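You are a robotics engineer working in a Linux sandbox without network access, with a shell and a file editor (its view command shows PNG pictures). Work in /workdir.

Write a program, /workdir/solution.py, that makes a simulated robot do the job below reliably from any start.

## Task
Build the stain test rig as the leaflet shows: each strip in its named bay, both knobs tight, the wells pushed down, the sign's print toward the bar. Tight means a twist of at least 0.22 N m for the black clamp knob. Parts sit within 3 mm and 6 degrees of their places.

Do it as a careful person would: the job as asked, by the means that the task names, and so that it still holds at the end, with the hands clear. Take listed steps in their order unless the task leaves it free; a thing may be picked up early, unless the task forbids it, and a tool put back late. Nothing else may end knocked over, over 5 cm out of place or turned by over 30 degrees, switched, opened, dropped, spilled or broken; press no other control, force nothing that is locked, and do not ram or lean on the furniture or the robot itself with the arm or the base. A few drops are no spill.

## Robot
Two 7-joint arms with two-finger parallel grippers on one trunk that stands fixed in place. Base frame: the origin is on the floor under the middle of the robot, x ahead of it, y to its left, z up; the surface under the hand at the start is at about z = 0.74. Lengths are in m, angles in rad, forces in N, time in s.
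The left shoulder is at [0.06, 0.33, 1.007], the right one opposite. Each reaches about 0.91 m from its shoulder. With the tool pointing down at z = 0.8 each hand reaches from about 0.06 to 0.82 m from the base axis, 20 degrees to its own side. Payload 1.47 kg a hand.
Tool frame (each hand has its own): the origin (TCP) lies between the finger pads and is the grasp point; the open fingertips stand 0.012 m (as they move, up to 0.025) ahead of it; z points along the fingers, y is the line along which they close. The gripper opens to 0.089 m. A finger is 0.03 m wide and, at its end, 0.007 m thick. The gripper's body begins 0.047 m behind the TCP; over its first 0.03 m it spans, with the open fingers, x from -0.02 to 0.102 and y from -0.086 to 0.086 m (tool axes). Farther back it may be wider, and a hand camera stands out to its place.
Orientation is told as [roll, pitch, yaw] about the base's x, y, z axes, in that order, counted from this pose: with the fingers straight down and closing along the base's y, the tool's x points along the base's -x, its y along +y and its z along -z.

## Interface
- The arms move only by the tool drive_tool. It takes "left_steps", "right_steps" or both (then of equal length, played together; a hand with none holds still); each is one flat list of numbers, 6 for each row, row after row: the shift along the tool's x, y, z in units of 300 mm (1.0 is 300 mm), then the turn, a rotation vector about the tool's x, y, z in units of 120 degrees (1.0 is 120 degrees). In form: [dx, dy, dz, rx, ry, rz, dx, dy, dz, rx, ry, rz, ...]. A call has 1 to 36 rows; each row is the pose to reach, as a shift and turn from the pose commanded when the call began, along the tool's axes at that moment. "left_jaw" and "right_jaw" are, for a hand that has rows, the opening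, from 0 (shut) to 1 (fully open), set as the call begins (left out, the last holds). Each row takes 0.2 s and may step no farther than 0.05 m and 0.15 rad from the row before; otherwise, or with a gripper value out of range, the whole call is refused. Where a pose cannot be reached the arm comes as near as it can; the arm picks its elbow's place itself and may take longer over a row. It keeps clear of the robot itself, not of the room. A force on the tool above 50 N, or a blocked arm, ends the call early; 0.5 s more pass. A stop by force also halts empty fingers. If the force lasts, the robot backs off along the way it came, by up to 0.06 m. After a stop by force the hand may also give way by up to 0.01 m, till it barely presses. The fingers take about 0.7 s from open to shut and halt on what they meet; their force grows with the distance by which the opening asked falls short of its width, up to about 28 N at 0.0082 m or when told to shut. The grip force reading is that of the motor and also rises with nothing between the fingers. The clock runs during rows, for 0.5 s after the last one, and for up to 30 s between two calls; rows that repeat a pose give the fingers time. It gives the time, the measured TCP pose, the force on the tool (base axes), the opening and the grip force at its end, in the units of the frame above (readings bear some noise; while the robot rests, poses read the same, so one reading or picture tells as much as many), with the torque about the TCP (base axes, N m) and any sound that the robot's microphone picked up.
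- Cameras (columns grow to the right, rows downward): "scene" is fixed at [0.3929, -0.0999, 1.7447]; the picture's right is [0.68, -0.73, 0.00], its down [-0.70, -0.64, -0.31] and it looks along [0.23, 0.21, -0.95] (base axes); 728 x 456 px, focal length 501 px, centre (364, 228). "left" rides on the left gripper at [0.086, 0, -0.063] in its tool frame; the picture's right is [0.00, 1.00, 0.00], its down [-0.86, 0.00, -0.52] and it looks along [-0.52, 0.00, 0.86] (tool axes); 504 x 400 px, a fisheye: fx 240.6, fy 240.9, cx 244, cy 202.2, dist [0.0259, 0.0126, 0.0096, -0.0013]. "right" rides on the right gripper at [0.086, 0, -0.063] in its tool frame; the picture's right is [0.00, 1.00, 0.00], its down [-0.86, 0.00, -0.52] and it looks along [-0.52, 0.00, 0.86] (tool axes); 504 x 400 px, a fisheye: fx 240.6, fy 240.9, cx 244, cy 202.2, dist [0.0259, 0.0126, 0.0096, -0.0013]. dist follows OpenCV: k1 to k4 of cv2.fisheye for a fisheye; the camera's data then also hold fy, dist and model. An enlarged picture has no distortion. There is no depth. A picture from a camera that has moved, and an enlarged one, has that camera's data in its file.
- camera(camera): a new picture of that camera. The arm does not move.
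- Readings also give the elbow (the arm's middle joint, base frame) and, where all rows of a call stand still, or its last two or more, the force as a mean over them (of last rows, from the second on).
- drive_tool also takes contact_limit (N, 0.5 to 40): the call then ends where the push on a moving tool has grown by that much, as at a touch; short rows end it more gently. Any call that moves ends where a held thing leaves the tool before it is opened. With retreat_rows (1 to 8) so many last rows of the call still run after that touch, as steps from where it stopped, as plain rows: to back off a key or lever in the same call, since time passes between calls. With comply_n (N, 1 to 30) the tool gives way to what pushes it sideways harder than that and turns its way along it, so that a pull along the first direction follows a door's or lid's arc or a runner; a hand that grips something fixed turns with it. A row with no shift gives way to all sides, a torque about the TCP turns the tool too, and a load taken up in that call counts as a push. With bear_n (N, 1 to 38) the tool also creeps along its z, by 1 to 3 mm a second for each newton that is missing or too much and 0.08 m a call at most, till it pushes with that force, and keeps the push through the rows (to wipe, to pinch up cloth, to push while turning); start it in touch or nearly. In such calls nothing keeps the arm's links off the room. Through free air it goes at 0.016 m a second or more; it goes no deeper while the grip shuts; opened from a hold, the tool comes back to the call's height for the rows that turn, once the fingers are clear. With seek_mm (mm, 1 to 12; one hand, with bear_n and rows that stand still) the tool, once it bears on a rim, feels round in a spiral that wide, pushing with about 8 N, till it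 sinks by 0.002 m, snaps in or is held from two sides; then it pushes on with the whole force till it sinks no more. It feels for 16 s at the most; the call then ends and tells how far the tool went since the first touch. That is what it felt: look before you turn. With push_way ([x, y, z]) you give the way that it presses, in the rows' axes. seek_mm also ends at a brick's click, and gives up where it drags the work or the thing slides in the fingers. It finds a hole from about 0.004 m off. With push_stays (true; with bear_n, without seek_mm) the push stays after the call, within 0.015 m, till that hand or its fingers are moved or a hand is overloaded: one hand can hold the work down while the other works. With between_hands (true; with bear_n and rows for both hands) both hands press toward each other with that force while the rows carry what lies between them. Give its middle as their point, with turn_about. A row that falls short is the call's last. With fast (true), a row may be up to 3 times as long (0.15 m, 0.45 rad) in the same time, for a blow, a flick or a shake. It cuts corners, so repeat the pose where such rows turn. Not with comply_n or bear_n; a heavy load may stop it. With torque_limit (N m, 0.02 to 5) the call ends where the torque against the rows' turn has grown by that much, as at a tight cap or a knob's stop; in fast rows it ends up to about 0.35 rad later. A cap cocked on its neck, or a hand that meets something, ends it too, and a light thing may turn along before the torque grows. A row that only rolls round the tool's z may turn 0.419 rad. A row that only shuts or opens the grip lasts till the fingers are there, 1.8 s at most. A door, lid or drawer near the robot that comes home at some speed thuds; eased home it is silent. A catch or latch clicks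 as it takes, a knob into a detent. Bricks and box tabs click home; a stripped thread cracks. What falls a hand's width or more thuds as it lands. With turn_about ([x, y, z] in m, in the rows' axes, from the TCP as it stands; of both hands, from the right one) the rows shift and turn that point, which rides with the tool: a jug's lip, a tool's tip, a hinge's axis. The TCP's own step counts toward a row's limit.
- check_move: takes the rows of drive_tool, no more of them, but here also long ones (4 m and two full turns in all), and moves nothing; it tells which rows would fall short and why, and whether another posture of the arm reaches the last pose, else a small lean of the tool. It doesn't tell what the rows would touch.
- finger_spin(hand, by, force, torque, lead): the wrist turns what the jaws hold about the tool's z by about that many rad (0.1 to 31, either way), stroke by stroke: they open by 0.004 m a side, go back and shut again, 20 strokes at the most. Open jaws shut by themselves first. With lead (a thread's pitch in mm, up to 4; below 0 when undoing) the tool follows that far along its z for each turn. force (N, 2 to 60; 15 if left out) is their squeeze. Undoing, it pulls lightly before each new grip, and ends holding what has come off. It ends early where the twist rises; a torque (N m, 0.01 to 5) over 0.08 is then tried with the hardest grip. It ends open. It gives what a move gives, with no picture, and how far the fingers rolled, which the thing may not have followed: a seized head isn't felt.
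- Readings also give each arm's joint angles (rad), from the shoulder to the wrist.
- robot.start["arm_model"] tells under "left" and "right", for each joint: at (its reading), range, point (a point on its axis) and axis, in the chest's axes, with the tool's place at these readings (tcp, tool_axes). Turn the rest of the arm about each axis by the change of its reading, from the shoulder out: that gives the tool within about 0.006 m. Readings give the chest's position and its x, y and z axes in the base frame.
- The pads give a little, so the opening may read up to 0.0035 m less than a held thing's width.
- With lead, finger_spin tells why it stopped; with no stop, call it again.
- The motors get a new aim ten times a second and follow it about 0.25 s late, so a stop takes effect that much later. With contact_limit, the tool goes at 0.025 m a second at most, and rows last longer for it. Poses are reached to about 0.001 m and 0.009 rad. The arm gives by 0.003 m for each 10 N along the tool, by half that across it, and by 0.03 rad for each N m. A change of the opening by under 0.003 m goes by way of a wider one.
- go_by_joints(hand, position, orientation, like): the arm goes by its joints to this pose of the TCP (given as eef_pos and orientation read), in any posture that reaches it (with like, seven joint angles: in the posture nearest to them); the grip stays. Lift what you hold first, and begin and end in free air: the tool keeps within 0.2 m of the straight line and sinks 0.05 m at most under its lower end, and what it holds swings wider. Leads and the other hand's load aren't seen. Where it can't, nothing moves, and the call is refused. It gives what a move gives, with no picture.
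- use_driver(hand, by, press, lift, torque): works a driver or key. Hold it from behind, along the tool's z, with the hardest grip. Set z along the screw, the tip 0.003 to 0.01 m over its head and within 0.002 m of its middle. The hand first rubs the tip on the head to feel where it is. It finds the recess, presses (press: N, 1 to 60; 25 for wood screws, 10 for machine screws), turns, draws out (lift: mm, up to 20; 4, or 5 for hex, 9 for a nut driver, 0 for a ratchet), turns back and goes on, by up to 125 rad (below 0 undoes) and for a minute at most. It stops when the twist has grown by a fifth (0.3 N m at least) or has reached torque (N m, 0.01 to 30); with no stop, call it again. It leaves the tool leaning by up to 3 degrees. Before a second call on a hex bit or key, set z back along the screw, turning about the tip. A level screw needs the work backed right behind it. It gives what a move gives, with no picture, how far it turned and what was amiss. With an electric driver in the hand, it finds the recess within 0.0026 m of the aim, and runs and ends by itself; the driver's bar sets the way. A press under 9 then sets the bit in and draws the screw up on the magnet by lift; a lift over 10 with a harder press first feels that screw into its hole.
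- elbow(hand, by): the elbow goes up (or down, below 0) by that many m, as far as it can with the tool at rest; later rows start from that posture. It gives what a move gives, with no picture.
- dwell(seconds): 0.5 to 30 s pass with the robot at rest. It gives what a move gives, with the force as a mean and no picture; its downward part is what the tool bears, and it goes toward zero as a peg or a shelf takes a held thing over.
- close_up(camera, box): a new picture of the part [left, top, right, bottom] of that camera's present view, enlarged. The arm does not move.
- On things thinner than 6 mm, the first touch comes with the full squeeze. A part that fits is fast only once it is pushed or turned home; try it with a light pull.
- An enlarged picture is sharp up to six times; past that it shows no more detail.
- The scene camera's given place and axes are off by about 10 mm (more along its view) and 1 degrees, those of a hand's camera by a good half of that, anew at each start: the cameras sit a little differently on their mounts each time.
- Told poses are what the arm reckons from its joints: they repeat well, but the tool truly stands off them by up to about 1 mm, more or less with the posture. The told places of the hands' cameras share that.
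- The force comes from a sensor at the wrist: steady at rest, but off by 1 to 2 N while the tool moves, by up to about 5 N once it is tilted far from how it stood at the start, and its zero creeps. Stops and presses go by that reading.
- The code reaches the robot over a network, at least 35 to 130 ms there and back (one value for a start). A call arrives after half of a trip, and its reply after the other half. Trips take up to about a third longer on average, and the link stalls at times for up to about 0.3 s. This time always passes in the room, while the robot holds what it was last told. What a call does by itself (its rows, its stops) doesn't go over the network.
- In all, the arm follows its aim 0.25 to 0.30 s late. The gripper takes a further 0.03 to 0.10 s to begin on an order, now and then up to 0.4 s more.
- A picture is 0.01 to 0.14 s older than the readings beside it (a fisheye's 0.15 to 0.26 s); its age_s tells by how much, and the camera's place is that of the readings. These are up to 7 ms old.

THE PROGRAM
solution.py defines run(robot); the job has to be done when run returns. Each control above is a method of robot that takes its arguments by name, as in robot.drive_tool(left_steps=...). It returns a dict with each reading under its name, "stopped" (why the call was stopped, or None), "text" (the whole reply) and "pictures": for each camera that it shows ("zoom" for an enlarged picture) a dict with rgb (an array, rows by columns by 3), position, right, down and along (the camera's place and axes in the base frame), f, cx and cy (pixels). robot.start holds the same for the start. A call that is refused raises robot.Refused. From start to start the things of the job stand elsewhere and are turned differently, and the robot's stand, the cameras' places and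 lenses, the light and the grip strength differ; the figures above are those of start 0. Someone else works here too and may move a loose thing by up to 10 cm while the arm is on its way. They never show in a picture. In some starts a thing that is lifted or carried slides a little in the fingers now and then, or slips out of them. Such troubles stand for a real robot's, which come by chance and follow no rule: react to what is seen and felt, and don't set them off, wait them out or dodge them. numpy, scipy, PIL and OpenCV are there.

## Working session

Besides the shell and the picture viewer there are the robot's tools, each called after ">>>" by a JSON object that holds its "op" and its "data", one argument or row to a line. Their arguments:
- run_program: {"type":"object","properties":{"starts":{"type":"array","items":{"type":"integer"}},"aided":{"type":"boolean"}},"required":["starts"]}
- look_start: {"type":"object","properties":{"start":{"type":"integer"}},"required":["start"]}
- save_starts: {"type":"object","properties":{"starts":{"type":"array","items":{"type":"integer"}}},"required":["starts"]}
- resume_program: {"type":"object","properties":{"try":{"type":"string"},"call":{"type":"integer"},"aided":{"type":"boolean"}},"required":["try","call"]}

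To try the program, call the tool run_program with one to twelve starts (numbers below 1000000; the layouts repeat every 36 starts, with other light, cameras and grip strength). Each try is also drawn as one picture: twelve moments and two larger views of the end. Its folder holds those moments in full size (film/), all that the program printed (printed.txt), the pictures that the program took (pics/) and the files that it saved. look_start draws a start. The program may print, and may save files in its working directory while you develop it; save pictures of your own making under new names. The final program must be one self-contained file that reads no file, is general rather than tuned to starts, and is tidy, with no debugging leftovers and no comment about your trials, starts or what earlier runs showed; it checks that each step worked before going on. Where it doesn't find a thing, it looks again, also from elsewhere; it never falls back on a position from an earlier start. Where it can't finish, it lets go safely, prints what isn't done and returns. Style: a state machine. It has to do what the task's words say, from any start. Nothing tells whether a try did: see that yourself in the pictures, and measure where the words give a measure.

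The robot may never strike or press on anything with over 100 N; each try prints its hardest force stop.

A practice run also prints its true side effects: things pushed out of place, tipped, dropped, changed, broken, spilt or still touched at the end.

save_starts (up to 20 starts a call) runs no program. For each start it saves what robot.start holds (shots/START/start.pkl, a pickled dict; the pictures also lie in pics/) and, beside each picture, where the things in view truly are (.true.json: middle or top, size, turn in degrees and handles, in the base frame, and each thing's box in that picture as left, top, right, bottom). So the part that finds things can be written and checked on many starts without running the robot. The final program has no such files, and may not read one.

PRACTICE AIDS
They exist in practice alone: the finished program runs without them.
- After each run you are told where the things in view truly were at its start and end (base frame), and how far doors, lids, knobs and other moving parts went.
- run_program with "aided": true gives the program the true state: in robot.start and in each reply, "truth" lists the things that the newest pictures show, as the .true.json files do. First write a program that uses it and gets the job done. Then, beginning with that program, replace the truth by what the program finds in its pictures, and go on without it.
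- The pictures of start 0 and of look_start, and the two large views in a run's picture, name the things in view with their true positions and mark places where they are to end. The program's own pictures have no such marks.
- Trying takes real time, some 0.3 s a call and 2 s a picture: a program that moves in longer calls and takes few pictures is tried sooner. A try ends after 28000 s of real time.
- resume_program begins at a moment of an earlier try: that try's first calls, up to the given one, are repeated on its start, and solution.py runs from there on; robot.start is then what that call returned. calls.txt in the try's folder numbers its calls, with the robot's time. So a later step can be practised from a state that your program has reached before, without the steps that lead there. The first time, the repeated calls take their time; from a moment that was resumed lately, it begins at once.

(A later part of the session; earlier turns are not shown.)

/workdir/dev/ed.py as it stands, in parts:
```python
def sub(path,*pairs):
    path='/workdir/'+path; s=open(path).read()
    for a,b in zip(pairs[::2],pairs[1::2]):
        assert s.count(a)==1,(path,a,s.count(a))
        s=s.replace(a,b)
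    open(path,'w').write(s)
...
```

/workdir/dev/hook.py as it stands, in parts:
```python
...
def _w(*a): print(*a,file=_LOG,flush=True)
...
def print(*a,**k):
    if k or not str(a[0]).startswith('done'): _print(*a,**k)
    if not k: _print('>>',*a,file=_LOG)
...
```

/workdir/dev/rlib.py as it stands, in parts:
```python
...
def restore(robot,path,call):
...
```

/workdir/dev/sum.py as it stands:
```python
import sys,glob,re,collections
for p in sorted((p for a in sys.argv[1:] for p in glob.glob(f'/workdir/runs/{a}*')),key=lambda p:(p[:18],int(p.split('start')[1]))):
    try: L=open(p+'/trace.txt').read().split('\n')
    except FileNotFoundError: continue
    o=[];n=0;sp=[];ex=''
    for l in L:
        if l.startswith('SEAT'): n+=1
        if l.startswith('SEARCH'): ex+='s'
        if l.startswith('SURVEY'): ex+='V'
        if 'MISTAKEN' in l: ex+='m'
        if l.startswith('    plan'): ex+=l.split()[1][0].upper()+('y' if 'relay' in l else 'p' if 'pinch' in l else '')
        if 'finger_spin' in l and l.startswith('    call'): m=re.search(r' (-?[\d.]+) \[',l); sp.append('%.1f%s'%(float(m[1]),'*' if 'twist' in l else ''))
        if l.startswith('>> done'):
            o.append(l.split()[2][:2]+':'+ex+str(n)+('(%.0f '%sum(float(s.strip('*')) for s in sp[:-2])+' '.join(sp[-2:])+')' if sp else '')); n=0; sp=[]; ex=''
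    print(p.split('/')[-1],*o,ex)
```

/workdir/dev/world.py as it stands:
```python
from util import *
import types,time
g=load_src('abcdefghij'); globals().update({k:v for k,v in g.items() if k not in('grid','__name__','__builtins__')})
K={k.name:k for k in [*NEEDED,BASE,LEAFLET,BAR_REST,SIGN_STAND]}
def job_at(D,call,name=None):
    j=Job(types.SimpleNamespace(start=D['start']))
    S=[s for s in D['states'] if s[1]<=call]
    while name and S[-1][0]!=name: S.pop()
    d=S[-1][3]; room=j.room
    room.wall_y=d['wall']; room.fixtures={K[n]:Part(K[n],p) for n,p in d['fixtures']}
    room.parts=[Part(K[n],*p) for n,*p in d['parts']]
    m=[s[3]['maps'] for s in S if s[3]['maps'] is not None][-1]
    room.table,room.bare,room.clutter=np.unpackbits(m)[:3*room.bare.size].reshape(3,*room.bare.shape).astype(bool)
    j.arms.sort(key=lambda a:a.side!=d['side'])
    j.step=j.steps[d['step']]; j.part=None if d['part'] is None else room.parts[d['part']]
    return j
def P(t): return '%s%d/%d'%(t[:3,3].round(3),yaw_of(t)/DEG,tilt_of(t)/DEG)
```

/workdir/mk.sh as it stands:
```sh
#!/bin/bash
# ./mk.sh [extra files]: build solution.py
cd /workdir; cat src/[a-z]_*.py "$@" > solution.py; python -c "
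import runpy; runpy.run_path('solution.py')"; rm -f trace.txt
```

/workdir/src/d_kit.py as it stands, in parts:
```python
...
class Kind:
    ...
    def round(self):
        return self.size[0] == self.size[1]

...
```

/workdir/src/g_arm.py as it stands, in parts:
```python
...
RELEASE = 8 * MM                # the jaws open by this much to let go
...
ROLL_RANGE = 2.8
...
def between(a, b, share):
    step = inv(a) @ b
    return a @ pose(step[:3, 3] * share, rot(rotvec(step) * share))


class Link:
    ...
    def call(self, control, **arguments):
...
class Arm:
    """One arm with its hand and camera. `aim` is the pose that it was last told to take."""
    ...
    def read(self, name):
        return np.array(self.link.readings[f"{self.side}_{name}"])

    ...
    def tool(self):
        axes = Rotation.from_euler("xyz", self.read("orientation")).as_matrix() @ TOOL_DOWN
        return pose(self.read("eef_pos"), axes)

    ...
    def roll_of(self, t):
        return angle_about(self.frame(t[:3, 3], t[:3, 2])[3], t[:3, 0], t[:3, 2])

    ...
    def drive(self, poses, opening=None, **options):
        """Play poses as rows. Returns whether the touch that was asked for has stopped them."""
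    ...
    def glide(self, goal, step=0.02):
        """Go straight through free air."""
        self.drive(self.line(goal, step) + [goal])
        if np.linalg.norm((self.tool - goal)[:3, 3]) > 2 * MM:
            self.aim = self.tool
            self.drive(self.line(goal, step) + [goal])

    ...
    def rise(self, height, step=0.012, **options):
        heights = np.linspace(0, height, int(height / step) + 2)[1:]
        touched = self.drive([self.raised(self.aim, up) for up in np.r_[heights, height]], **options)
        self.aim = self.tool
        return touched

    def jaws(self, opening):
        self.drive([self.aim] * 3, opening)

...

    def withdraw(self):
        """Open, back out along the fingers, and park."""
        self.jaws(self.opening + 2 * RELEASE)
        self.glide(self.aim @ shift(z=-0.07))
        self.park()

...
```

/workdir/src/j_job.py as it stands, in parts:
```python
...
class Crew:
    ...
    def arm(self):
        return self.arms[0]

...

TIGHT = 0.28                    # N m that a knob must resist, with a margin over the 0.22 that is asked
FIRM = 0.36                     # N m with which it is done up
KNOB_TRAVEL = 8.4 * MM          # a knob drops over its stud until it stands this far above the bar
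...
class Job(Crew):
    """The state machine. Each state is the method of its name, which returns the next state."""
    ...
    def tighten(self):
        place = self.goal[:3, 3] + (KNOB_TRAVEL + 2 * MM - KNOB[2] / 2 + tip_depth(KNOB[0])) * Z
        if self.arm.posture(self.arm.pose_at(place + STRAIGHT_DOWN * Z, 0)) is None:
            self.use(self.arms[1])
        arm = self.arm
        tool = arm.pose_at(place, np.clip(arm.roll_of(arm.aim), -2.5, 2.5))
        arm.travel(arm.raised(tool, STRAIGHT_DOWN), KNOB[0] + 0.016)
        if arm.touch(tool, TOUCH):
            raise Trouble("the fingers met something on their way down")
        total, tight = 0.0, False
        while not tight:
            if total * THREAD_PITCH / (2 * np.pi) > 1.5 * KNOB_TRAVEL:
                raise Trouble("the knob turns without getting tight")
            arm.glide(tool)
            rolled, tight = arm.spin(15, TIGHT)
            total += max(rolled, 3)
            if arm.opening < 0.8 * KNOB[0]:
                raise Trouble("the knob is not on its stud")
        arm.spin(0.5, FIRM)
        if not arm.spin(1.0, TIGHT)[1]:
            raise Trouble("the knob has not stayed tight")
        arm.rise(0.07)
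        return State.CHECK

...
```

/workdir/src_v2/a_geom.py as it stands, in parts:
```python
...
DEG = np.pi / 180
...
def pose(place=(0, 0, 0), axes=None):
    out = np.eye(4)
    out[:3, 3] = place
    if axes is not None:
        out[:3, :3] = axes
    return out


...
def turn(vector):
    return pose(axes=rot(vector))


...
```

```bash
cd /workdir && cat dev/rlib.py; ls dev; sed -n '/^class Link/,/^class Arm/p' src/g_arm.py; sed -n '/^class Arm/,/def posture/p' src/g_arm.py | head -70; grep -n "def drive" -A75 src/g_arm.py
```

```text
# ---- dev: restore a Job from a logged run
def restore(robot,path,call):
    D=pickle.load(open('/workdir/runs/'+path+'/log.pkl','rb'))
    class R:
        def __getattr__(s,k): return getattr(robot,k)
    r=R(); r.start=D['start']; j=Job(r); _J[:]=[j]
    link=j.arm.link; link.call('dwell',seconds=0.5)
    for a in j.arms: a.aim=a.tool; a.mount.fix=D['fix'][a.side]; a.mount.calibrated=True
    S=[s for s in D['states'] if s[1]<=call]; d=S[-1][3]; room=j.room
    K={k.name:k for k in [*NEEDED,BASE,LEAFLET,BAR_REST,SIGN_STAND]}
    room.wall_y=d['wall']; room.fixtures={K[n]:Part(K[n],p) for n,p in d['fixtures']}
    room.parts=[Part(K[n],*p) for n,*p in d['parts']]
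    m=[s[3]['maps'] for s in S if s[3]['maps'] is not None][-1]
    room.table,room.bare,room.clutter=np.unpackbits(m)[:3*room.bare.size].reshape(3,*room.bare.shape).astype(bool)
    j.arms.sort(key=lambda a:a.side!=d['side'])
    for st in j.steps:
        for p in room.parts:
            if p.built_in and p.kind is st.kind and apart(p.pose,room.rig@st.place)<.01: st.part=p
    j.step=j.steps[d['step']]; j.part=None if d['part'] is None else room.parts[d['part']]
    return j
def until(j,state,stop):
    while state not in stop: state=getattr(j,state.name.lower())()
    return state
def show(a,tag):
    R=a.link.readings
    ex=[l for l in R['text'].split('\n') if not l.startswith(('left','right','chest','clock','taken')) and 'times;' not in l]
    print(tag,'t',R['clock'],a.tool[:3,3],'F',a.read('wrist_force'),'w',a.opening,*[e[:260] for e in ex])
def tr(a,n): print('   true',[(t['centre'],t['yaw'],t.get('tilt')) for t in a.link.readings['truth'] if n in t['name']])
def go_on(j,robot,state):
    sv=Job.survey
    def first(self): Job.survey=sv; return state
    Job.survey=first
    try: j.run()
    finally: _dump(j,robot)
arm0.py
data.py
drops.py
ed.py
f1.py
f2.py
fallsa.pkl
fallsb.pkl
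fix006.pkl
hook.py
k1.py
k2.py
k3.py
kin0.py
m1.pkl
m1.py
m10.py
m11.py
m12.py
m13.py
m14.py
m15.py
m2.py
m3.py
m4.py
m5.py
m6.py
m7.py
m8.py
m9.py
meas.py
mont.py
p1.py
p2.py
p3.py
p4.py
p5.py
p6.py
p7.py
p8.py
r1.py
rlib.py
s21.py
s22.py
signs.pkl
state2.pkl
stress.py
sum.py
t1.py
tab.py
util.py
v1.py
v10.py
v11.py
v12.py
v13.py
v14.py
v2.py
v3.py
v4.py
v5.py
v6.py
v7.py
v8.py
v9.py
world.py
x1.py
x10.py
x11.py
x12.py
x13.py
x14.py
x15.py
x2.py
x3.py
x4.py
x5.py
x6.py
x7.py
x8.py
x9.py
xlib.py
class Link:
    """The robot, and its newest readings."""

    def __init__(self, robot):
        self.robot, self.readings = robot, dict(robot.start)

    def call(self, control, **arguments):
        try:
            reply = getattr(self.robot, control)(**arguments)
        except self.robot.Refused as refusal:
            raise NoWay(f"{control} was refused: {refusal}") from None
        self.readings.update(reply)
        return reply


class Arm:
class Arm:
    """One arm with its hand and camera. `aim` is the pose that it was last told to take."""

    def __init__(self, link, side, room):
        self.link, self.side, self.room = link, side, room
        start = link.readings
        model = start["arm_model"][side]
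        chest = pose(start["chest position"], np.transpose(start["chest axes"]))
        u, _, vt = np.linalg.svd(np.transpose(model["tool_axes"]))
        self.model = (np.array(model["at"]), apply(chest, model["point"]),
                      unit(model["axis"]) @ chest[:3, :3].T, chest @ pose(model["tcp"], u @ vt))
        self.limits = np.transpose(model["range"]) + np.array([[0.15], [-0.15]])
        self.limits[:, 6] = -ROLL_RANGE, ROLL_RANGE
        self.shoulder = self.model[1][0]
        self.signs = np.where(np.arange(7) % 2, 1, np.sign(self.model[2][0][2]))
        parked = next(place for other, place in PARKING.items() if other != side)
        self.neighbour = np.linspace(self.shoulder * (1, -1, 1), parked, 3)
        self.refused = []           # joint angles to which the robot found no way
        self.mount = Mount()
        self.finder = View(start["pictures"][side], self.mount)
        self.camera = inv(self.tool) @ self.finder.told
        self.aim = self.tool
        self.load = None

    def read(self, name):
        return np.array(self.link.readings[f"{self.side}_{name}"])

    @property
    def tool(self):
        axes = Rotation.from_euler("xyz", self.read("orientation")).as_matrix() @ TOOL_DOWN
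        return pose(self.read("eef_pos"), axes)

    @property
    def opening(self):
        return float(self.read("grip_width"))

    # kinematics

    def frame(self, place, pointing, swivel=0.0):
        """The shoulder-to-wrist vector, the elbow's hinge, the forearm's axis and the wrist's way out."""
        forearm = unit((place - self.shoulder) * (1, 1, 0))
        for _ in range(5):
            out = unit(forearm - pointing * (forearm @ pointing))
            wrist = place - WRIST_BACK * pointing - WRIST_OUT * out - self.shoulder
            span = np.linalg.norm(wrist)
            hinge = rot(wrist / span * swivel) @ unit(cross(Z, wrist))
            bend = np.arccos(np.clip((FOREARM ** 2 + span ** 2 - UPPER_ARM ** 2) / (2 * FOREARM * span), -1, 1))
            forearm = rot(hinge * (bend + FOREARM_KINK)) @ wrist / span
        return wrist, hinge, forearm, out

    def pose_at(self, place, roll, pointing=-Z):
        """The tool pose at which the last joint stands at about `roll`; at 0 the camera is outermost."""
        place, pointing = np.asarray(place, float), unit(pointing)
        x = rot(pointing * roll) @ self.frame(place, pointing)[3]
        return pose(place, np.column_stack([x, cross(pointing, x), pointing]))

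    def roll_of(self, t):
        return angle_about(self.frame(t[:3, 3], t[:3, 2])[3], t[:3, 0], t[:3, 2])

    def raised(self, t, height):
        """The pose that much higher, at first along the pads, and drawn in as far as the reach requires."""
        t = shift(*-t[:2, 1] * t[2, 1] * min(height, 0.025), height) @ t
        for _ in range(3):
            wrist = self.frame(t[:3, 3], t[:3, 2])[0]
            beyond = np.linalg.norm(wrist) - STRETCH
            if beyond > 0:
                t = pose(-(beyond + 2 * MM) * unit(wrist * (1, 1, 0))) @ t
        return t

    def forward(self, joints):
209:    def drive(self, poses, opening=None, **options):
210-        """Play poses as rows. Returns whether the touch that was asked for has stopped them."""
211-        steps = [inv(self.aim) @ p for p in poses]
212-        options[f"{self.side}_steps"] = [
213-            float(v) for s in steps for v in np.r_[s[:3, 3] / 0.3, rotvec(s) / (120 * DEG)]]
214-        if opening is not None:
215-            options[f"{self.side}_jaw"] = float(np.clip(opening / FULL_OPEN, 0, 1))
216-        stopped = self.link.call("drive_tool", **options)["stopped"]
217-        if not stopped:
218-            self.aim = poses[-1]
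219-            return False
220-        way = poses[-1][:3, 3] - self.aim[:3, 3]
221-        if "row's line" in stopped and way @ way > 1e-8:
222-            self.aim = between(self.aim, poses[-1], (self.tool - self.aim)[:3, 3] @ way / (way @ way))
223-        else:
224-            self.aim = self.tool
225-        if "as was asked" not in stopped:
226-            raise Trouble(stopped)
227-        return True
228-
229-    def line(self, goal, step):
230-        change = inv(self.aim) @ goal
231-        count = int(max(np.linalg.norm(change[:3, 3]) / step, np.linalg.norm(rotvec(change)) / 0.1)) + 1
232-        count = min(count, 34)
233-        return [between(self.aim, goal, (k + 1) / count) for k in range(count)]
234-
235-    def glide(self, goal, step=0.02):
236-        """Go straight through free air."""
237-        self.drive(self.line(goal, step) + [goal])
238-        if np.linalg.norm((self.tool - goal)[:3, 3]) > 2 * MM:
239-            self.aim = self.tool
240-            self.drive(self.line(goal, step) + [goal])
241-
242-    def touch(self, goal, force, step=4 * MM):
243-        """Go straight toward the goal; returns whether a touch of that force ended the move."""
244-        return self.drive(self.line(goal, step) + [goal], contact_limit=force)
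245-
246-    def seek(self, force):
247-        """Bear down on a rim and feel round until the load sinks in; then ease off."""
248-        free = self.read("wrist_force")
249-        try:
250-            self.drive([self.aim] * 2, bear_n=force, seek_mm=3, push_way=(-self.aim[2, :3]).tolist())
251-        except Trouble as end:
252-            if "left the tool" in str(end):
253-                raise
254-        self.aim = shift(z=GIVE * (free - self.read("wrist_force"))[2]) @ self.tool
255-        self.drive([self.tool] * 2)
256-
257-    def wipe(self, way, force):
258-        """Go sideways while bearing down."""
259-        self.drive(self.line(pose(way) @ self.aim, 3 * MM), bear_n=force, push_way=(-self.aim[2, :3]).tolist(),
260-                   contact_limit=3 * force)
261-
262-    def rise(self, height, step=0.012, **options):
263-        heights = np.linspace(0, height, int(height / step) + 2)[1:]
264-        touched = self.drive([self.raised(self.aim, up) for up in np.r_[heights, height]], **options)
265-        self.aim = self.tool
266-        return touched
267-
268-    def jaws(self, opening):
269-        self.drive([self.aim] * 3, opening)
270-
271-    def outline(self, t):
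272-        """The corner points of the hand at a pose, and of its load, which may slide toward the fingertips."""
273-        points = box_corners(hand_boxes(self.opening))
274-        if self.load is not None:
275-            load = apply(self.load.pose, corners(self.load.kind.size))
276-            slide = np.clip(tip_depth(self.opening) - load[:, 2].min() - 0.012, 0, 0.02)
277-            points = np.vstack([points, load, load + slide * Z])
278-        return apply(t, points)
279-
280-    def cruising(self, t):
281-        return self.raised(t, max(0.0, self.room.cruise_z - self.outline(t)[:, 2].min()))
282-
283-    def sweeps_clear(self, start, end):
284-        """Whether going evenly from one set of joint angles to another keeps off everything."""
```

```bash
cd /workdir && tail -45 runs/013_*/solution.py; cat runs/013_*/printed.txt | cut -c1-200 | head -60; grep -n "finger_spin\|TIGHTEN\|^CHECK" runs/029_start76/trace.txt | cut -c1-170 | sed -n 4,14p
```

```text
    if _s is not State.END: _wrap(_s.name.lower())
def run(robot):
    j=Job(robot)
    try: j.run()
    finally: pickle.dump(dict(log=_VIEWS,states=_STATES,start={k:v for k,v in robot.start.items()},truth=None,fix={a.side:a.mount.fix for a in j.arms}),open('log.pkl','wb'))

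# ---- dev: restore a Job from a logged run
def restore(robot,path,call):
    D=pickle.load(open('/workdir/runs/'+path+'/log.pkl','rb'))
    class R:
        def __getattr__(s,k): return getattr(robot,k)
    r=R(); r.start=D['start']; j=Job(r); _J[:]=[j]
    link=j.arm.link; link.call('dwell',seconds=0.5)
    for a in j.arms: a.aim=a.tool; a.mount.fix=D['fix'][a.side]; a.mount.calibrated=True
    S=[s for s in D['states'] if s[1]<=call]; d=S[-1][3]; room=j.room
    room.rig=d['rig']; room.wall_y=d['wall']; room.leaflet=Part(LEAFLET,d['leaflet'])
    K={k.name:k for k in NEEDED}; room.parts=[Part(K[n],p,b) for n,p,b in d['parts']]
    m=[s[3]['maps'] for s in S if s[3]['maps'] is not None][-1]
    room.table,room.bare,room.clutter=np.unpackbits(m)[:3*room.bare.size].reshape(3,*room.bare.shape).astype(bool)
    j.arms.sort(key=lambda a:a.side!=d['side'])
    for st in j.steps:
        for p in room.parts:
            if p.built_in and p.kind is st.kind and apart(p.pose,room.rig@st.place)<.01: st.part=p
    j.step=[s for s in j.steps+j.steps[-1:] if s.part is None or s is j.steps[-1]][0]
    return j
def show(a,tag):
    R=a.link.readings
    ex=[l for l in R['text'].split('\n') if not l.startswith(('left','right','chest','clock','taken')) and 'times;' not in l]
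    print(tag,'t',R['clock'],a.tool[:3,3],'yaw %.3f'%a.read('orientation')[2],'F',a.read('wrist_force'),'M',a.read('wrist_torque'),'w',a.opening,a.read('grip_force'),*[e[:60] for e in ex])
def tr(a,n): print('   true',[(t['centre'],t['yaw'],t.get('tilt')) for t in a.link.readings['truth'] if n in t['name']])
def run(robot):
    j=restore(robot,'011_start1',166); a=j.arm
    def yaw():
        a.link.call('camera',camera='left')
        return [(t['yaw'],t['centre'][2]) for t in a.link.readings['truth'] if 'knob' in t['name'] and t['centre'][2]>.79]
    def spin(by,**k):
        r=a.link.call('finger_spin',hand='left',by=by,lead=1.25*np.sign(by),**k); a.aim=a.tool
        _w(by,k,'t',r['clock'],r.get('fingers rolled'),str(r['stopped'])[:70],r.get('heard'),'z %.4f'%a.tool[2,3],'hand %.0f'%(a.read('orientation')[2]/DEG),yaw())
    _w(yaw())
    for rep in range(2):
        spin(-2.0,force=60,torque=1.0); a.jaws(.05)
        spin(-1.0,force=60); a.jaws(.05)
        for T in (.05,.1,.15,.22,.3,.4,.5,.7): spin(4.0 if T<.07 else 1.5,torque=T)
    for T in (.7,1.0,1.5): spin(1.5,torque=T,force=60)
    a.jaws(.05); a.rise(.05)
89:CHECK call 142 view 40 right [ 0.4743 -0.0092  0.8793] 0.0536
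111:TIGHTEN call 165 view 47 right [ 0.3462 -0.0577  0.9029] 0.0431
112:    call 171 finger_spin t 315.6 None  14.992 [0.3433, -0.0573, 0.8218] [0.1, -0.3, 0.0] 0.0515
113:    call 173 finger_spin t 380.1 None  14.992 [0.344, -0.0576, 0.8229] [0.2, -0.2, 0.1] 0.0536
114:    call 175 finger_spin t 429.1 the twist at the wrist rose to the torque asked for  8.063 [0.3434, -0.0577, 0.8225] [0.4, -0.2, 0.1] 0.0527
115:    call 176 finger_spin t 441.2 the twist at the wrist rose to the torque asked for  0.0 [0.3436, -0.0573, 0.8225] [0.2, -0.1, -0.1] 0.0521
116:    call 177 finger_spin t 453.1 the twist at the wrist rose to the torque asked for  0.017 [0.3439, -0.0572, 0.8226] [0.3, -0.4, 0.0] 0.0521
117:CHECK call 178 view 47 right [ 0.3436 -0.0574  0.8924] 0.0521
139:TIGHTEN call 201 view 54 right [0.6075 0.0371 0.8986] 0.0431
140:    call 207 finger_spin t 555.4 None  14.992 [0.6072, 0.0383, 0.8225] [0.2, -0.4, -0.1] 0.0515
141:    call 209 finger_spin t 619.6 None  14.992 [0.6071, 0.0375, 0.8231] [0.3, -0.3, -0.3] 0.0536
```

```bash
cd /workdir && cat > dev/x16.py <<'EOF'
def run(robot):
    j=restore(robot,RUN,CALL); a=j.arm
    def yaw():
        a.link.call('camera',camera=a.side)
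        return [(t['yaw'],t['centre'][2]) for t in a.link.readings['truth'] if ('knob' in t['name'] and np.linalg.norm(np.array(t['centre'])[:2]-a.tool[:2,3])<.02) or 'base' in t['name']]
    def rep(tag):
        a.link.call('dwell',seconds=1.0)
        _w(tag,'hand %.1f'%(a.read('orientation')[2]/DEG),'M',a.read('wrist_torque'),'F',a.read('wrist_force'),'w',a.opening,a.read('grip_force'),yaw())
    rep('open')
    a.jaws(0); rep('shut')
    for k in range(14):
        t=a.aim@turn(Z*(0.015 if k<8 else .06)); a.drive([between(a.aim,t,.5),t,t]); rep('on')
    for k in range(16):
        t=a.aim@turn(-Z*.06); a.drive([between(a.aim,t,.5),t,t]); rep('off')
    a.jaws(.05); a.rise(.05)
EOF
echo "RUN,CALL='029_start76',177" > dev/arg.py; ./mk.sh dev/hook.py dev/rlib.py dev/arg.py dev/x16.py
```

```text
(no output)
```

>>> {"op": "resume_program", "data": {
  "try": "029_start76",
  "call": 177,
  "aided": true
}}

```text
start 76: the program ran to its end; ended at 548 s after 98 calls; force stops 0; side effects: none; picture: runs/032_start76/film.png
truly, at the start (base frame, m): test rig base middle [0.474, -0.005, 0.773], turned 20.0 degrees; plastic test strip middle [0.793, 0.397, 0.752], turned 78.0 degrees; pine test strip middle [0.467, 0.271, 0.752], turned 173.0 degrees; composite test strip middle [0.567, 0.492, 0.752], turned -163.0 degrees; red clamp bar middle [0.718, -0.01, 0.757], turned -94.0 degrees; white stain well middle [0.63, -0.285, 0.758], turned -31.0 degrees; white stain well middle [0.743, -0.252, 0.758], turned -174.0 degrees; white stain well middle [0.497, -0.3, 0.758], turned -29.0 degrees; yellow test sign middle [0.661, 0.245, 0.782], turned -70.0 degrees; black clamp knob middle [0.543, -0.371, 0.751], turned -158.0 degrees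; black clamp knob middle [0.502, -0.197, 0.751], turned 158.0 degrees; east letter tile middle [0.543, -0.48, 0.75], turned -170.0 degrees; pine card stand middle [0.66, 0.245, 0.752], turned -70.0 degrees; south letter tile middle [0.633, -0.48, 0.75], turned 5.0 degrees; pine bar rest middle [0.718, -0.01, 0.746], turned -94.0 degrees
truly, at the end (base frame, m): test rig base middle [0.474, -0.005, 0.773], turned 20.0 degrees; plastic test strip middle [0.404, -0.035, 0.767], turned 20.0 degrees; pine test strip middle [0.476, -0.009, 0.767], turned -160.0 degrees; composite test strip middle [0.547, 0.017, 0.767], turned -160.0 degrees; red clamp bar middle [0.476, -0.009, 0.785], turned -160.0 degrees; white stain well middle [0.63, -0.285, 0.758], turned -31.0 degrees; white stain well middle [0.743, -0.252, 0.758], turned -174.0 degrees; white stain well middle [0.497, -0.3, 0.758], turned -29.0 degrees; yellow test sign middle [0.661, 0.245, 0.782], turned -70.0 degrees; black clamp knob middle [0.543, -0.371, 0.751], turned -158.0 degrees; black clamp knob middle [0.344, -0.057, 0.801], turned 126.0 degrees; pine bar rest middle [0.718, -0.01, 0.746], turned -94.0 degrees; pine card stand middle [0.66, 0.245, 0.752], turned -70.0 degrees
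```

```bash
cd /workdir && cat $(ls -d runs/* | tail -1)/trace.txt | cut -c1-170
```

```text
open hand -124.9 M [ 0.06  0.06 -0.01] F [ 0.3 -0.5  0. ] w 0.0521 0.1 [(20.0, 0.773), (100.0, 0.801)]
shut hand -124.9 M [-0.06  0.15  0.03] F [1.2 0.2 0. ] w 0.0347 27.8 [(20.0, 0.773), (100.0, 0.801)]
on hand -125.6 M [-0.02  0.16  0.14] F [ 0.9 -0.9  0.2] w 0.0347 27.7 [(20.0, 0.773), (99.0, 0.801)]
on hand -126.3 M [0.03 0.21 0.21] F [-0.4 -1.2  1.8] w 0.0347 27.7 [(20.0, 0.773), (99.0, 0.801)]
on hand -127.0 M [0.11 0.2  0.28] F [-0.6 -1.3  1.8] w 0.0347 28.0 [(20.0, 0.773), (98.0, 0.801)]
on hand -127.8 M [-0.07 -0.05  0.28] F [0.4 0.1 0. ] w 0.0347 28.0 [(20.0, 0.773), (97.0, 0.801)]
on hand -128.6 M [ 0.   -0.02  0.32] F [ 0.3 -0.2  0. ] w 0.0347 27.4 [(20.0, 0.773), (97.0, 0.801)]
on hand -129.5 M [-0.08 -0.14  0.29] F [-0.2  0.   0. ] w 0.0347 27.9 [(20.0, 0.773), (96.0, 0.801)]
on hand -130.4 M [0.22 0.24 0.32] F [-0.1 -0.6  0.3] w 0.0347 27.8 [(20.0, 0.773), (95.0, 0.801)]
on hand -131.2 M [0.14 0.18 0.33] F [-0.2 -0.1  0. ] w 0.0347 27.3 [(20.0, 0.773), (95.0, 0.801)]
on hand -134.7 M [0.19 0.23 0.22] F [ 1.2 -0.8  0.1] w 0.0347 28.0 [(20.0, 0.773), (92.0, 0.801)]
on hand -137.9 M [-0.23 -0.16  0.23] F [ 0.3 -0.7  0.2] w 0.0353 27.8 [(20.0, 0.773), (90.0, 0.801)]
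on hand -141.8 M [-0.03 -0.1   0.14] F [1.8 1.8 0. ] w 0.0357 28.2 [(20.0, 0.773), (89.0, 0.801)]
on hand -145.1 M [-0.01  0.03  0.06] F [-1.  -2.1  0.2] w 0.0357 27.7 [(20.0, 0.773), (89.0, 0.801)]
on hand -148.3 M [-0.07 -0.09  0.24] F [ 1.1  0.  -0.1] w 0.036 27.9 [(20.0, 0.773), (89.0, 0.801)]
on hand -152.2 M [-0.09 -0.08  0.08] F [-0.2 -0.7 -0.1] w 0.036 28.1 [(20.0, 0.773), (89.0, 0.801)]
off hand -149.2 M [-0.07 -0.01 -0.21] F [ 2.   0.7 -0.1] w 0.036 27.9 [(20.0, 0.773), (89.0, 0.801)]
off hand -145.6 M [-0.08 -0.04  0.01] F [-0.7 -0.5 -0.1] w 0.0357 28.1 [(20.0, 0.773), (89.0, 0.801)]
off hand -142.0 M [ 0.12  0.11 -0.08] F [ 0.5 -0.5  0. ] w 0.0357 27.8 [(20.0, 0.773), (89.0, 0.801)]
off hand -138.6 M [0.16 0.13 0.04] F [ 0.5 -0.6 -0.1] w 0.0353 28.0 [(20.0, 0.773), (89.0, 0.801)]
off hand -135.5 M [-0.02 -0.02 -0.24] F [-0.4 -1.5  1. ] w 0.0347 27.5 [(20.0, 0.773), (90.0, 0.801)]
off hand -132.3 M [0.21 0.15 0.  ] F [-0.6 -0.1  1. ] w 0.0347 27.8 [(20.0, 0.773), (91.0, 0.801)]
off hand -128.5 M [-0.22 -0.27 -0.14] F [-0.2  0.1 -0.1] w 0.0347 28.3 [(20.0, 0.773), (95.0, 0.801)]
off hand -125.3 M [-0.09  0.04 -0.04] F [-0.1 -0.3  0.3] w 0.0347 28.3 [(20.0, 0.773), (98.0, 0.801)]
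off hand -121.6 M [ 0.03  0.02 -0.09] F [ 0.1 -0.1  0. ] w 0.0347 27.7 [(20.0, 0.773), (102.0, 0.801)]
off hand -118.4 M [ 0.07  0.07 -0.09] F [-0.1 -0.7  0.7] w 0.0347 27.8 [(20.0, 0.773), (105.0, 0.801)]
off hand -114.9 M [ 0.01  0.05 -0.02] F [0.5 0.2 0. ] w 0.0347 27.9 [(20.0, 0.773), (108.0, 0.801)]
off hand -111.3 M [ 0.04  0.07 -0.04] F [ 0.4 -0.3  0.1] w 0.0347 27.9 [(20.0, 0.773), (112.0, 0.801)]
off hand -107.7 M [ 0.03  0.07 -0.05] F [ 0.3 -0.2  0. ] w 0.0347 27.8 [(20.0, 0.773), (116.0, 0.801)]
off hand -104.3 M [ 0.07  0.1  -0.07] F [ 0.5 -0.4 -0.1] w 0.0347 28.2 [(20.0, 0.773), (119.0, 0.801)]
off hand -100.8 M [ 0.05  0.1  -0.03] F [ 0.5 -0.4  0. ] w 0.0347 27.9 [(20.0, 0.773), (123.0, 0.801)]
off hand -97.6 M [ 0.05  0.   -0.02] F [ 0.  -0.5  0.1] w 0.0347 28.0 [(20.0, 0.773), (126.0, 0.801)]
```

```bash
cd /workdir && cat > dev/x17.py <<'EOF'
def run(robot):
    j=restore(robot,RUN,CALL); a=j.arm; tool=a.aim
    def yaw():
        a.link.call('camera',camera=a.side)
        return [t['yaw'] for t in a.link.readings['truth'] if ('knob' in t['name'] and np.linalg.norm(np.array(t['centre'])[:2]-a.tool[:2,3])<.02)][0]
    def spin(by,**k):
        r=a.link.call('finger_spin',hand=a.side,by=by,lead=1.25*np.sign(by),**k); a.aim=a.tool
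        return '%.2f%s%s:%d'%(r.get('fingers rolled'),'*' if r['stopped'] else '',r.get('heard') or '',yaw())
    for rep in range(8):
        o=[spin(-1.5-.13*rep,force=60,torque=1.0)]; a.jaws(.052)
        a.glide(pose(tool[:3,3],a.aim[:3,:3]))
        o+=[spin(6,torque=.28),spin(.5,torque=.36),spin(1,torque=.28),'|',spin(.5,torque=.45),spin(.5,torque=.55),spin(.5,torque=.7)]
        _w(*o)
    a.jaws(.05); a.rise(.05)
EOF
./mk.sh dev/hook.py dev/rlib.py dev/arg.py dev/x17.py
```

```text
(no output)
```

>>> {"op": "resume_program", "data": {
  "try": "029_start76",
  "call": 177,
  "aided": true
}}

```text
start 76: the program ran to its end; ended at 1115 s after 131 calls; force stops 0; side effects: none; picture: runs/033_start76/film.png
truly, at the start (base frame, m): test rig base middle [0.474, -0.005, 0.773], turned 20.0 degrees; plastic test strip middle [0.793, 0.397, 0.752], turned 78.0 degrees; pine test strip middle [0.467, 0.271, 0.752], turned 173.0 degrees; composite test strip middle [0.567, 0.492, 0.752], turned -163.0 degrees; red clamp bar middle [0.718, -0.01, 0.757], turned -94.0 degrees; white stain well middle [0.63, -0.285, 0.758], turned -31.0 degrees; white stain well middle [0.743, -0.252, 0.758], turned -174.0 degrees; white stain well middle [0.497, -0.3, 0.758], turned -29.0 degrees; yellow test sign middle [0.661, 0.245, 0.782], turned -70.0 degrees; black clamp knob middle [0.543, -0.371, 0.751], turned -158.0 degrees; black clamp knob middle [0.502, -0.197, 0.751], turned 158.0 degrees; east letter tile middle [0.543, -0.48, 0.75], turned -170.0 degrees; pine card stand middle [0.66, 0.245, 0.752], turned -70.0 degrees; south letter tile middle [0.633, -0.48, 0.75], turned 5.0 degrees; pine bar rest middle [0.718, -0.01, 0.746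], turned -94.0 degrees
truly, at the end (base frame, m): test rig base middle [0.473, -0.005, 0.773], turned 20.0 degrees; plastic test strip middle [0.403, -0.035, 0.767], turned 20.0 degrees; pine test strip middle [0.475, -0.009, 0.767], turned -160.0 degrees; composite test strip middle [0.546, 0.017, 0.767], turned -160.0 degrees; red clamp bar middle [0.475, -0.01, 0.785], turned -160.0 degrees; white stain well middle [0.63, -0.285, 0.758], turned -31.0 degrees; white stain well middle [0.743, -0.252, 0.758], turned -174.0 degrees; white stain well middle [0.497, -0.3, 0.758], turned -29.0 degrees; yellow test sign middle [0.661, 0.245, 0.782], turned -70.0 degrees; black clamp knob middle [0.543, -0.371, 0.751], turned -158.0 degrees; black clamp knob middle [0.343, -0.058, 0.801], turned 89.0 degrees; pine bar rest middle [0.718, -0.01, 0.746], turned -94.0 degrees; pine card stand middle [0.66, 0.245, 0.752], turned -70.0 degrees
```

```bash
cd /workdir && grep -v "^    " $(ls -d runs/* | tail -1)/trace.txt | cut -c1-170
```

```text
-1.50:-175 1.47*:99 0.00*:97 0.00*:92 | 0.02*:91 0.51:91 0.51:90
-1.62:156 0.70*:106 0.02*:101 0.02*:100 | 0.09*:92 0.51:91 0.51:91
-1.76:-168 1.48*:100 0.00*:97 0.02*:96 | 0.00*:92 0.51:90 0.51:90
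-1.89:172 1.08*:94 0.00*:91 0.00*:90 | 0.00*:90 0.51:89 0.51:89
-2.02:-156 1.45*:103 0.00*:99 0.02*:99 | 0.00*:93 0.00*:91 0.51:90
-2.15:-147 1.47*:101 0.00*:93 0.02*:93 | 0.02*:90 0.00*:89 0.51:89
-2.29:-141 1.92*:100 0.00*:99 0.00*:98 | 0.00*:90 0.00*:90 0.51:89
-2.41:-134 1.87*:101 0.00*:98 0.00*:97 | 0.00*:92 0.02*:89 0.51:89
```

```bash
cd /workdir && cat > dev/x17.py <<'EOF'
def run(robot):
    j=restore(robot,RUN,CALL); a=j.arm; tool=a.aim
    def yaw():
        a.link.call('camera',camera=a.side)
        return [t['yaw'] for t in a.link.readings['truth'] if ('knob' in t['name'] and np.linalg.norm(np.array(t['centre'])[:2]-a.tool[:2,3])<.02)][0]
    def spin(by,**k):
        r=a.link.call('finger_spin',hand=a.side,by=by,lead=1.25*np.sign(by),**k); a.aim=a.tool
        return '%.2f%s%s:%d'%(r.get('fingers rolled'),'*' if r['stopped'] else '',r.get('heard') or '',yaw())
    def static():
        free=a.read('wrist_torque'); a.jaws(0); o=['w %.1f g %.0f j7 %.2f'%(a.opening*1e3,a.read('grip_force'),a.read('joint angles')[6])]
        for k in range(9):
            a.drive([a.aim@turn(Z*.015)]*3); m=[]
            for q in range(3):
                if q: a.link.call('dwell',seconds=.5)
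                m.append('%.0f'%((free-a.read('wrist_torque'))@a.aim[:3,2]*100))
            o.append(','.join(m))
        a.jaws(.052)
        return o+[yaw()]
    for rep in range(9):
        o=[spin(-1.5-.13*rep,force=60,torque=1.0)]; a.jaws(.052)
        a.glide(pose(tool[:3,3],a.aim[:3,:3]))
        o+=[spin(6,torque=.28),spin(.5,torque=.5)] if rep%3 else [spin(6,torque=.12)]
        _w(*o,'\n >',*static())
    a.jaws(.05); a.rise(.05)
EOF
./mk.sh dev/hook.py dev/rlib.py dev/arg.py dev/x17.py
```

```text
(no output)
```

>>> {"op": "resume_program", "data": {
  "try": "029_start76",
  "call": 177,
  "aided": true
}}

```text
start 76: the program ran to its end; ended at 1123 s after 339 calls; force stops 0; side effects: none; picture: runs/034_start76/film.png
truly, at the start (base frame, m): test rig base middle [0.474, -0.005, 0.773], turned 20.0 degrees; plastic test strip middle [0.793, 0.397, 0.752], turned 78.0 degrees; pine test strip middle [0.467, 0.271, 0.752], turned 173.0 degrees; composite test strip middle [0.567, 0.492, 0.752], turned -163.0 degrees; red clamp bar middle [0.718, -0.01, 0.757], turned -94.0 degrees; white stain well middle [0.63, -0.285, 0.758], turned -31.0 degrees; white stain well middle [0.743, -0.252, 0.758], turned -174.0 degrees; white stain well middle [0.497, -0.3, 0.758], turned -29.0 degrees; yellow test sign middle [0.661, 0.245, 0.782], turned -70.0 degrees; black clamp knob middle [0.543, -0.371, 0.751], turned -158.0 degrees; black clamp knob middle [0.502, -0.197, 0.751], turned 158.0 degrees; east letter tile middle [0.543, -0.48, 0.75], turned -170.0 degrees; pine card stand middle [0.66, 0.245, 0.752], turned -70.0 degrees; south letter tile middle [0.633, -0.48, 0.75], turned 5.0 degrees; pine bar rest middle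 [0.718, -0.01, 0.746], turned -94.0 degrees
truly, at the end (base frame, m): test rig base middle [0.473, -0.006, 0.773], turned 20.0 degrees; plastic test strip middle [0.403, -0.036, 0.767], turned 20.0 degrees; pine test strip middle [0.475, -0.01, 0.767], turned -160.0 degrees; composite test strip middle [0.546, 0.017, 0.767], turned -160.0 degrees; red clamp bar middle [0.475, -0.011, 0.785], turned -160.0 degrees; white stain well middle [0.63, -0.285, 0.758], turned -31.0 degrees; white stain well middle [0.743, -0.252, 0.758], turned -174.0 degrees; white stain well middle [0.497, -0.3, 0.758], turned -29.0 degrees; yellow test sign middle [0.661, 0.245, 0.782], turned -70.0 degrees; black clamp knob middle [0.543, -0.371, 0.751], turned -158.0 degrees; black clamp knob middle [0.343, -0.059, 0.801], turned 89.0 degrees; pine bar rest middle [0.718, -0.01, 0.746], turned -94.0 degrees; pine card stand middle [0.66, 0.245, 0.752], turned -70.0 degrees
```

```bash
cd /workdir && grep -v "^    " $(ls -d runs/* | tail -1)/trace.txt | cut -c1-170
```

```text
-1.50:-175 1.08*:112 
 > w 34.7 g 28 j7 -0.43 19,11,9 13,7,9 22,16,8 22,17,6 16,10,10 17,19,12 19,14,9 21,13,6 22,13,14 104.0
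-1.62:-162 1.48*:101 0.02*:91 
 > w 34.7 g 28 j7 -1.11 22,23,4 32,14,11 40,27,20 51,22,23 40,23,24 58,40,19 30,28,39 49,41,24 45,53,35 88.0
-1.76:89 0.02*:89 0.00*:89 
 > w 35.3 g 28 j7 -1.55 40,29,26 34,24,21 44,30,22 48,36,19 33,26,26 51,31,27 51,37,22 51,29,25 45,31,25 86.0
-1.89:87 0.02*:87 
 > w 35.7 g 28 j7 -2.22 16,15,5 12,11,1 8,11,-1 9,-4,-11 8,4,-7 6,3,-9 23,21,8 21,20,21 21,8,5 87.0
-2.02:-158 1.48*:100 0.02*:93 
 > w 34.7 g 28 j7 -0.08 42,28,8 22,10,12 36,23,21 52,21,38 52,22,8 36,50,14 46,41,11 29,46,7 64,36,8 89.0
-2.15:-154 1.47*:102 0.09*:91 
 > w 34.7 g 28 j7 -0.01 37,-0,21 35,42,9 33,48,45 55,15,26 63,24,15 45,42,36 39,26,40 44,22,32 30,13,38 87.0
-2.29:89 0.00*:89 
 > w 34.7 g 28 j7 -2.13 25,24,26 40,17,8 33,21,30 33,32,5 42,11,29 51,22,27 53,29,22 52,35,16 51,37,20 87.0
-2.41:98 0.02*:97 0.00*:92 
 > w 34.7 g 28 j7 -2.16 15,6,11 37,20,19 49,38,14 34,28,8 26,21,19 41,31,24 39,24,23 28,31,28 48,20,22 89.0
-2.55:-133 1.94*:101 0.02*:93 
 > w 34.7 g 28 j7 -1.12 20,11,12 37,24,20 31,17,16 44,26,27 53,37,30 33,45,32 39,23,30 47,31,19 65,47,32 89.0
```

```bash
cd /workdir && cat dev/ed.py && python - <<'EOF'
import sys; sys.path.insert(0,'dev')
import re
p='src/g_arm.py'; s=open(p).read()
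old='''    def withdraw(self):'''
new='''    def resisted(self, torque):
        """Grip hard and turn on by small steps; returns whether the twist, which chatters, stays over the torque."""
        free, twists = self.read("wrist_torque"), [0.0] * 7
        self.jaws(0)
        while np.median(twists[-7:]) < torque and len(twists) < 45:
            self.drive([self.aim @ turn(Z * DEG)] * 3)
            twists.append((free - self.read("wrist_torque")) @ self.aim[:3, 2])
        self.jaws(self.opening + 2 * RELEASE)
        return np.median(twists[-7:]) >= torque

    def withdraw(self):'''
assert s.count(old)==1; open(p,'w').write(s.replace(old,new))
p='src/j_job.py'; s=open(p).read()
for old,new in (('''TIGHT = 0.28                    #''','''TIGHT = 0.3                     #'''),('''FIRM = 0.36                     #''','''FIRM = 0.5                      #'''),
('''        if not arm.spin(1.0, TIGHT)[1]:
''','''        if not arm.resisted(TIGHT):
''')):
    assert s.count(old)==1; s=s.replace(old,new)
open(p,'w').write(s)
p='dev/hook.py'; s=open(p).read()
s=s.replace('''    return r
Arm.drive=_drv2''','''    if sys._getframe(1).f_code.co_name=='resisted': _w('    twist %.2f'%((sys._getframe(1).f_locals['free']-self.read('wrist_torque'))@self.aim[:3,2]),self.opening,self.read('grip_force'),self.read('joint angles')[6])
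    return r
Arm.drive=_drv2''')
open(p,'w').write(s)
EOF
cat > dev/k4.py <<'EOF'
from world import *
o=[]
for p in sorted(glob.glob('runs/029*/log.pkl')+glob.glob('runs/031*/log.pkl')):
    D=pickle.load(open(p,'rb')); j=Job(types.SimpleNamespace(start=D['start'])); A={a.side:a for a in j.arms}
    for n,c,v,d in D['states']:
        if n=='tighten': r0=A[d['side']].roll_of(d['tool'])
        if n=='check' and d['step'] in(4,5): o.append((round(r0,1),round(A[d['side']].roll_of(d['tool']),1)))
print(*['%.1f>%.1f'%x for x in sorted(o)]); print(D['start']['arm_model']['left']['range'][6],ROLL_RANGE)
EOF
python dev/k4.py
```

```text
def sub(path,*pairs):
    path='/workdir/'+path; s=open(path).read()
    for a,b in zip(pairs[::2],pairs[1::2]):
        assert s.count(a)==1,(path,a,s.count(a))
        s=s.replace(a,b)
    open(path,'w').write(s)
def cut(path,start,end,new):
    path='/workdir/'+path; s=open(path).read(); assert s.count(start)==1,(start,s.count(start)); i=s.index(start); j=s.index(end,i+1) if end else len(s)
    open(path,'w').write(s[:i]+new+s[j:])
-1.1>-0.0 -1.0>0.0 -0.9>0.1 -0.3>0.8 -0.3>0.8 -0.3>2.3 -0.2>0.8 -0.2>0.9 -0.2>0.9 -0.2>0.9 -0.2>0.9 -0.1>0.8 -0.1>0.9 -0.1>0.9 -0.1>0.9 -0.1>0.9 -0.1>0.9 -0.1>1.0 -0.0>1.0 -0.0>1.1 0.1>1.0 0.1>1.1 0.1>1.1 0.1>1.1 0.1>1.2 0.1>1.2 0.1>1.2 0.2>1.2 0.2>1.2 0.2>1.2 0.2>1.2 0.2>1.2 0.2>1.3 0.2>1.3 0.2>1.3 0.2>1.8 0.3>1.3 0.3>1.3 0.3>1.3 0.3>2.3 0.4>1.5 0.6>1.6 0.6>1.6 0.8>1.9 0.8>1.9 0.9>-0.2 1.6>-0.5 2.1>2.0
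[-3.05433, 3.05433] 2.8
```

```bash
cd /workdir && python - <<'EOF'
import sys; sys.path.insert(0,'dev')
from ed import *
sub('src/j_job.py','np.clip(arm.roll_of(arm.aim), -2.5, 2.5)','np.clip(arm.roll_of(arm.aim), -2.5, 1.0)')
sub('dev/sum.py',"        if l.startswith('>> done'):","        if l.startswith('    twist'): tw=tw+[l.split()[1][-2:]]; gf=l.split()[3][:2]\n        if l.startswith('>> done'):",
 "o=[];n=0;","o=[];tw=[];n=0;","sp[:-2])+' '.join(sp[-2:])+')' if sp else '')); n=0;","sp[:-1])+sp[-1]+' g'+gf+' %d:'%len(tw)+','.join(tw[-6:])+')' if sp else '')); n=0; tw=[];")
EOF
./mk.sh dev/hook.py
```

```text
(no output)
```

>>> {"op": "run_program", "data": {
  "starts": [100,101]
}}

```text
start 100: the program ran to its end; ended at 875 s after 350 calls; force stops 0; side effects: none; picture: runs/035_start100/film.png
truly, at the start (base frame, m): test rig base middle [0.512, -0.005, 0.773], turned 170.0 degrees; plastic test strip middle [0.529, 0.171, 0.752], turned 139.0 degrees; pine test strip middle [0.535, 0.335, 0.752], turned 82.0 degrees; composite test strip middle [0.643, 0.437, 0.752], turned 89.0 degrees; red clamp bar middle [0.736, -0.011, 0.757], turned -89.0 degrees; white stain well middle [0.581, -0.253, 0.758], turned 147.0 degrees; white stain well middle [0.549, -0.161, 0.758], turned 74.0 degrees; white stain well middle [0.744, -0.259, 0.758], turned -124.0 degrees; yellow test sign middle [0.7, 0.22, 0.782], turned -86.0 degrees; black clamp knob middle [0.654, -0.281, 0.751], turned -163.0 degrees; black clamp knob middle [0.435, -0.338, 0.751], turned 104.0 degrees; pine card stand middle [0.699, 0.22, 0.752], turned -86.0 degrees; pine bar rest middle [0.736, -0.011, 0.746], turned -89.0 degrees; east letter tile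 middle [0.543, -0.48, 0.75], turned -170.0 degrees
truly, at the end (base frame, m): test rig base middle [0.512, -0.006, 0.773], turned 170.0 degrees; plastic test strip middle [0.588, -0.013, 0.767], turned -10.0 degrees; pine test strip middle [0.513, 0.0, 0.767], turned -10.0 degrees; composite test strip middle [0.438, 0.012, 0.767], turned -9.0 degrees; red clamp bar middle [0.512, -0.001, 0.785], turned 170.0 degrees; white stain well middle [0.512, -0.001, 0.798], turned 148.0 degrees; white stain well middle [0.587, -0.014, 0.798], turned 53.0 degrees; white stain well middle [0.437, 0.012, 0.798], turned -143.0 degrees; yellow test sign middle [0.499, -0.072, 0.785], turned 170.0 degrees; black clamp knob middle [0.65, -0.025, 0.801], turned -179.0 degrees; black clamp knob middle [0.374, 0.023, 0.801], turned 29.0 degrees; east letter tile middle [0.543, -0.48, 0.75], turned -170.0 degrees; orange compass point middle [0.551, -0.56, 0.75], turned 86.0 degrees; cream compass point middle [0.556, -0.639, 0.75], turned -82.0 degrees; south letter tile middle [0.633, -0.48, 0.75], turned 5.0 degrees
The rig is built.

start 101: the program ran to its end; ended at 841 s after 353 calls; force stops 0; side effects: none; picture: runs/035_start101/film.png
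truly, at the start (base frame, m): test rig base middle [0.602, 0.011, 0.773], turned -90.0 degrees; plastic test strip middle [0.614, 0.244, 0.752], turned -101.0 degrees; pine test strip middle [0.667, 0.444, 0.752], turned -61.0 degrees; composite test strip middle [0.504, 0.424, 0.752], turned 78.0 degrees; red clamp bar middle [0.737, 0.02, 0.757], turned -91.0 degrees; white stain well middle [0.658, -0.389, 0.758], turned -110.0 degrees; white stain well middle [0.543, -0.201, 0.758], turned -72.0 degrees; white stain well middle [0.445, 0.002, 0.758], turned 12.0 degrees; yellow test sign middle [0.724, 0.302, 0.782], turned -67.0 degrees; black clamp knob middle [0.438, -0.149, 0.751], turned 164.0 degrees; black clamp knob middle [0.369, -0.273, 0.751], turned 119.0 degrees; pine card stand middle [0.723, 0.301, 0.752], turned -67.0 degrees; pine bar rest middle [0.737, 0.02, 0.746], turned -91.0 degrees; east letter tile middle [0.543, -0.48, 0.75], turned -170.0 degrees
truly, at the end (base frame, m): test rig base middle [0.6, 0.01, 0.773], turned -91.0 degrees; plastic test strip middle [0.596, 0.087, 0.767], turned -91.0 degrees; pine test strip middle [0.595, 0.011, 0.767], turned -91.0 degrees; composite test strip middle [0.594, -0.066, 0.767], turned 89.0 degrees; red clamp bar middle [0.595, 0.01, 0.785], turned 89.0 degrees; white stain well middle [0.595, -0.066, 0.798], turned -77.0 degrees; white stain well middle [0.596, 0.01, 0.798], turned -12.0 degrees; white stain well middle [0.597, 0.086, 0.798], turned -23.0 degrees; yellow test sign middle [0.668, 0.009, 0.785], turned -91.0 degrees; black clamp knob middle [0.597, 0.15, 0.801], turned 157.0 degrees; black clamp knob middle [0.594, -0.13, 0.801], turned 96.0 degrees; east letter tile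 middle [0.543, -0.48, 0.75], turned -170.0 degrees; orange compass point middle [0.551, -0.56, 0.75], turned 86.0 degrees; cream compass point middle [0.556, -0.639, 0.75], turned -82.0 degrees; south letter tile middle [0.633, -0.48, 0.75], turned 5.0 degrees
The rig is built.
```

```bash
cd /workdir && python dev/sum.py 035
```

```text
035_start100 pl:VL1 pi:L1 co:L1 cl:L1 kn:R1(38 0.0* g27 4:34,36,42,38) kn:R1(38 0.0* g27 5:25,37,59,49,53) we:R1 we:R1 we:R1 si:L1 
035_start101 pl:VL1 pi:L1 co:L1 cl:L1 kn:L1(38 0.0* g27 4:40,46,41,50) kn:R1(38 0.0* g28 9:28,42,54,23,54,45) we:R1 we:R1 we:R1 si:L1 
```

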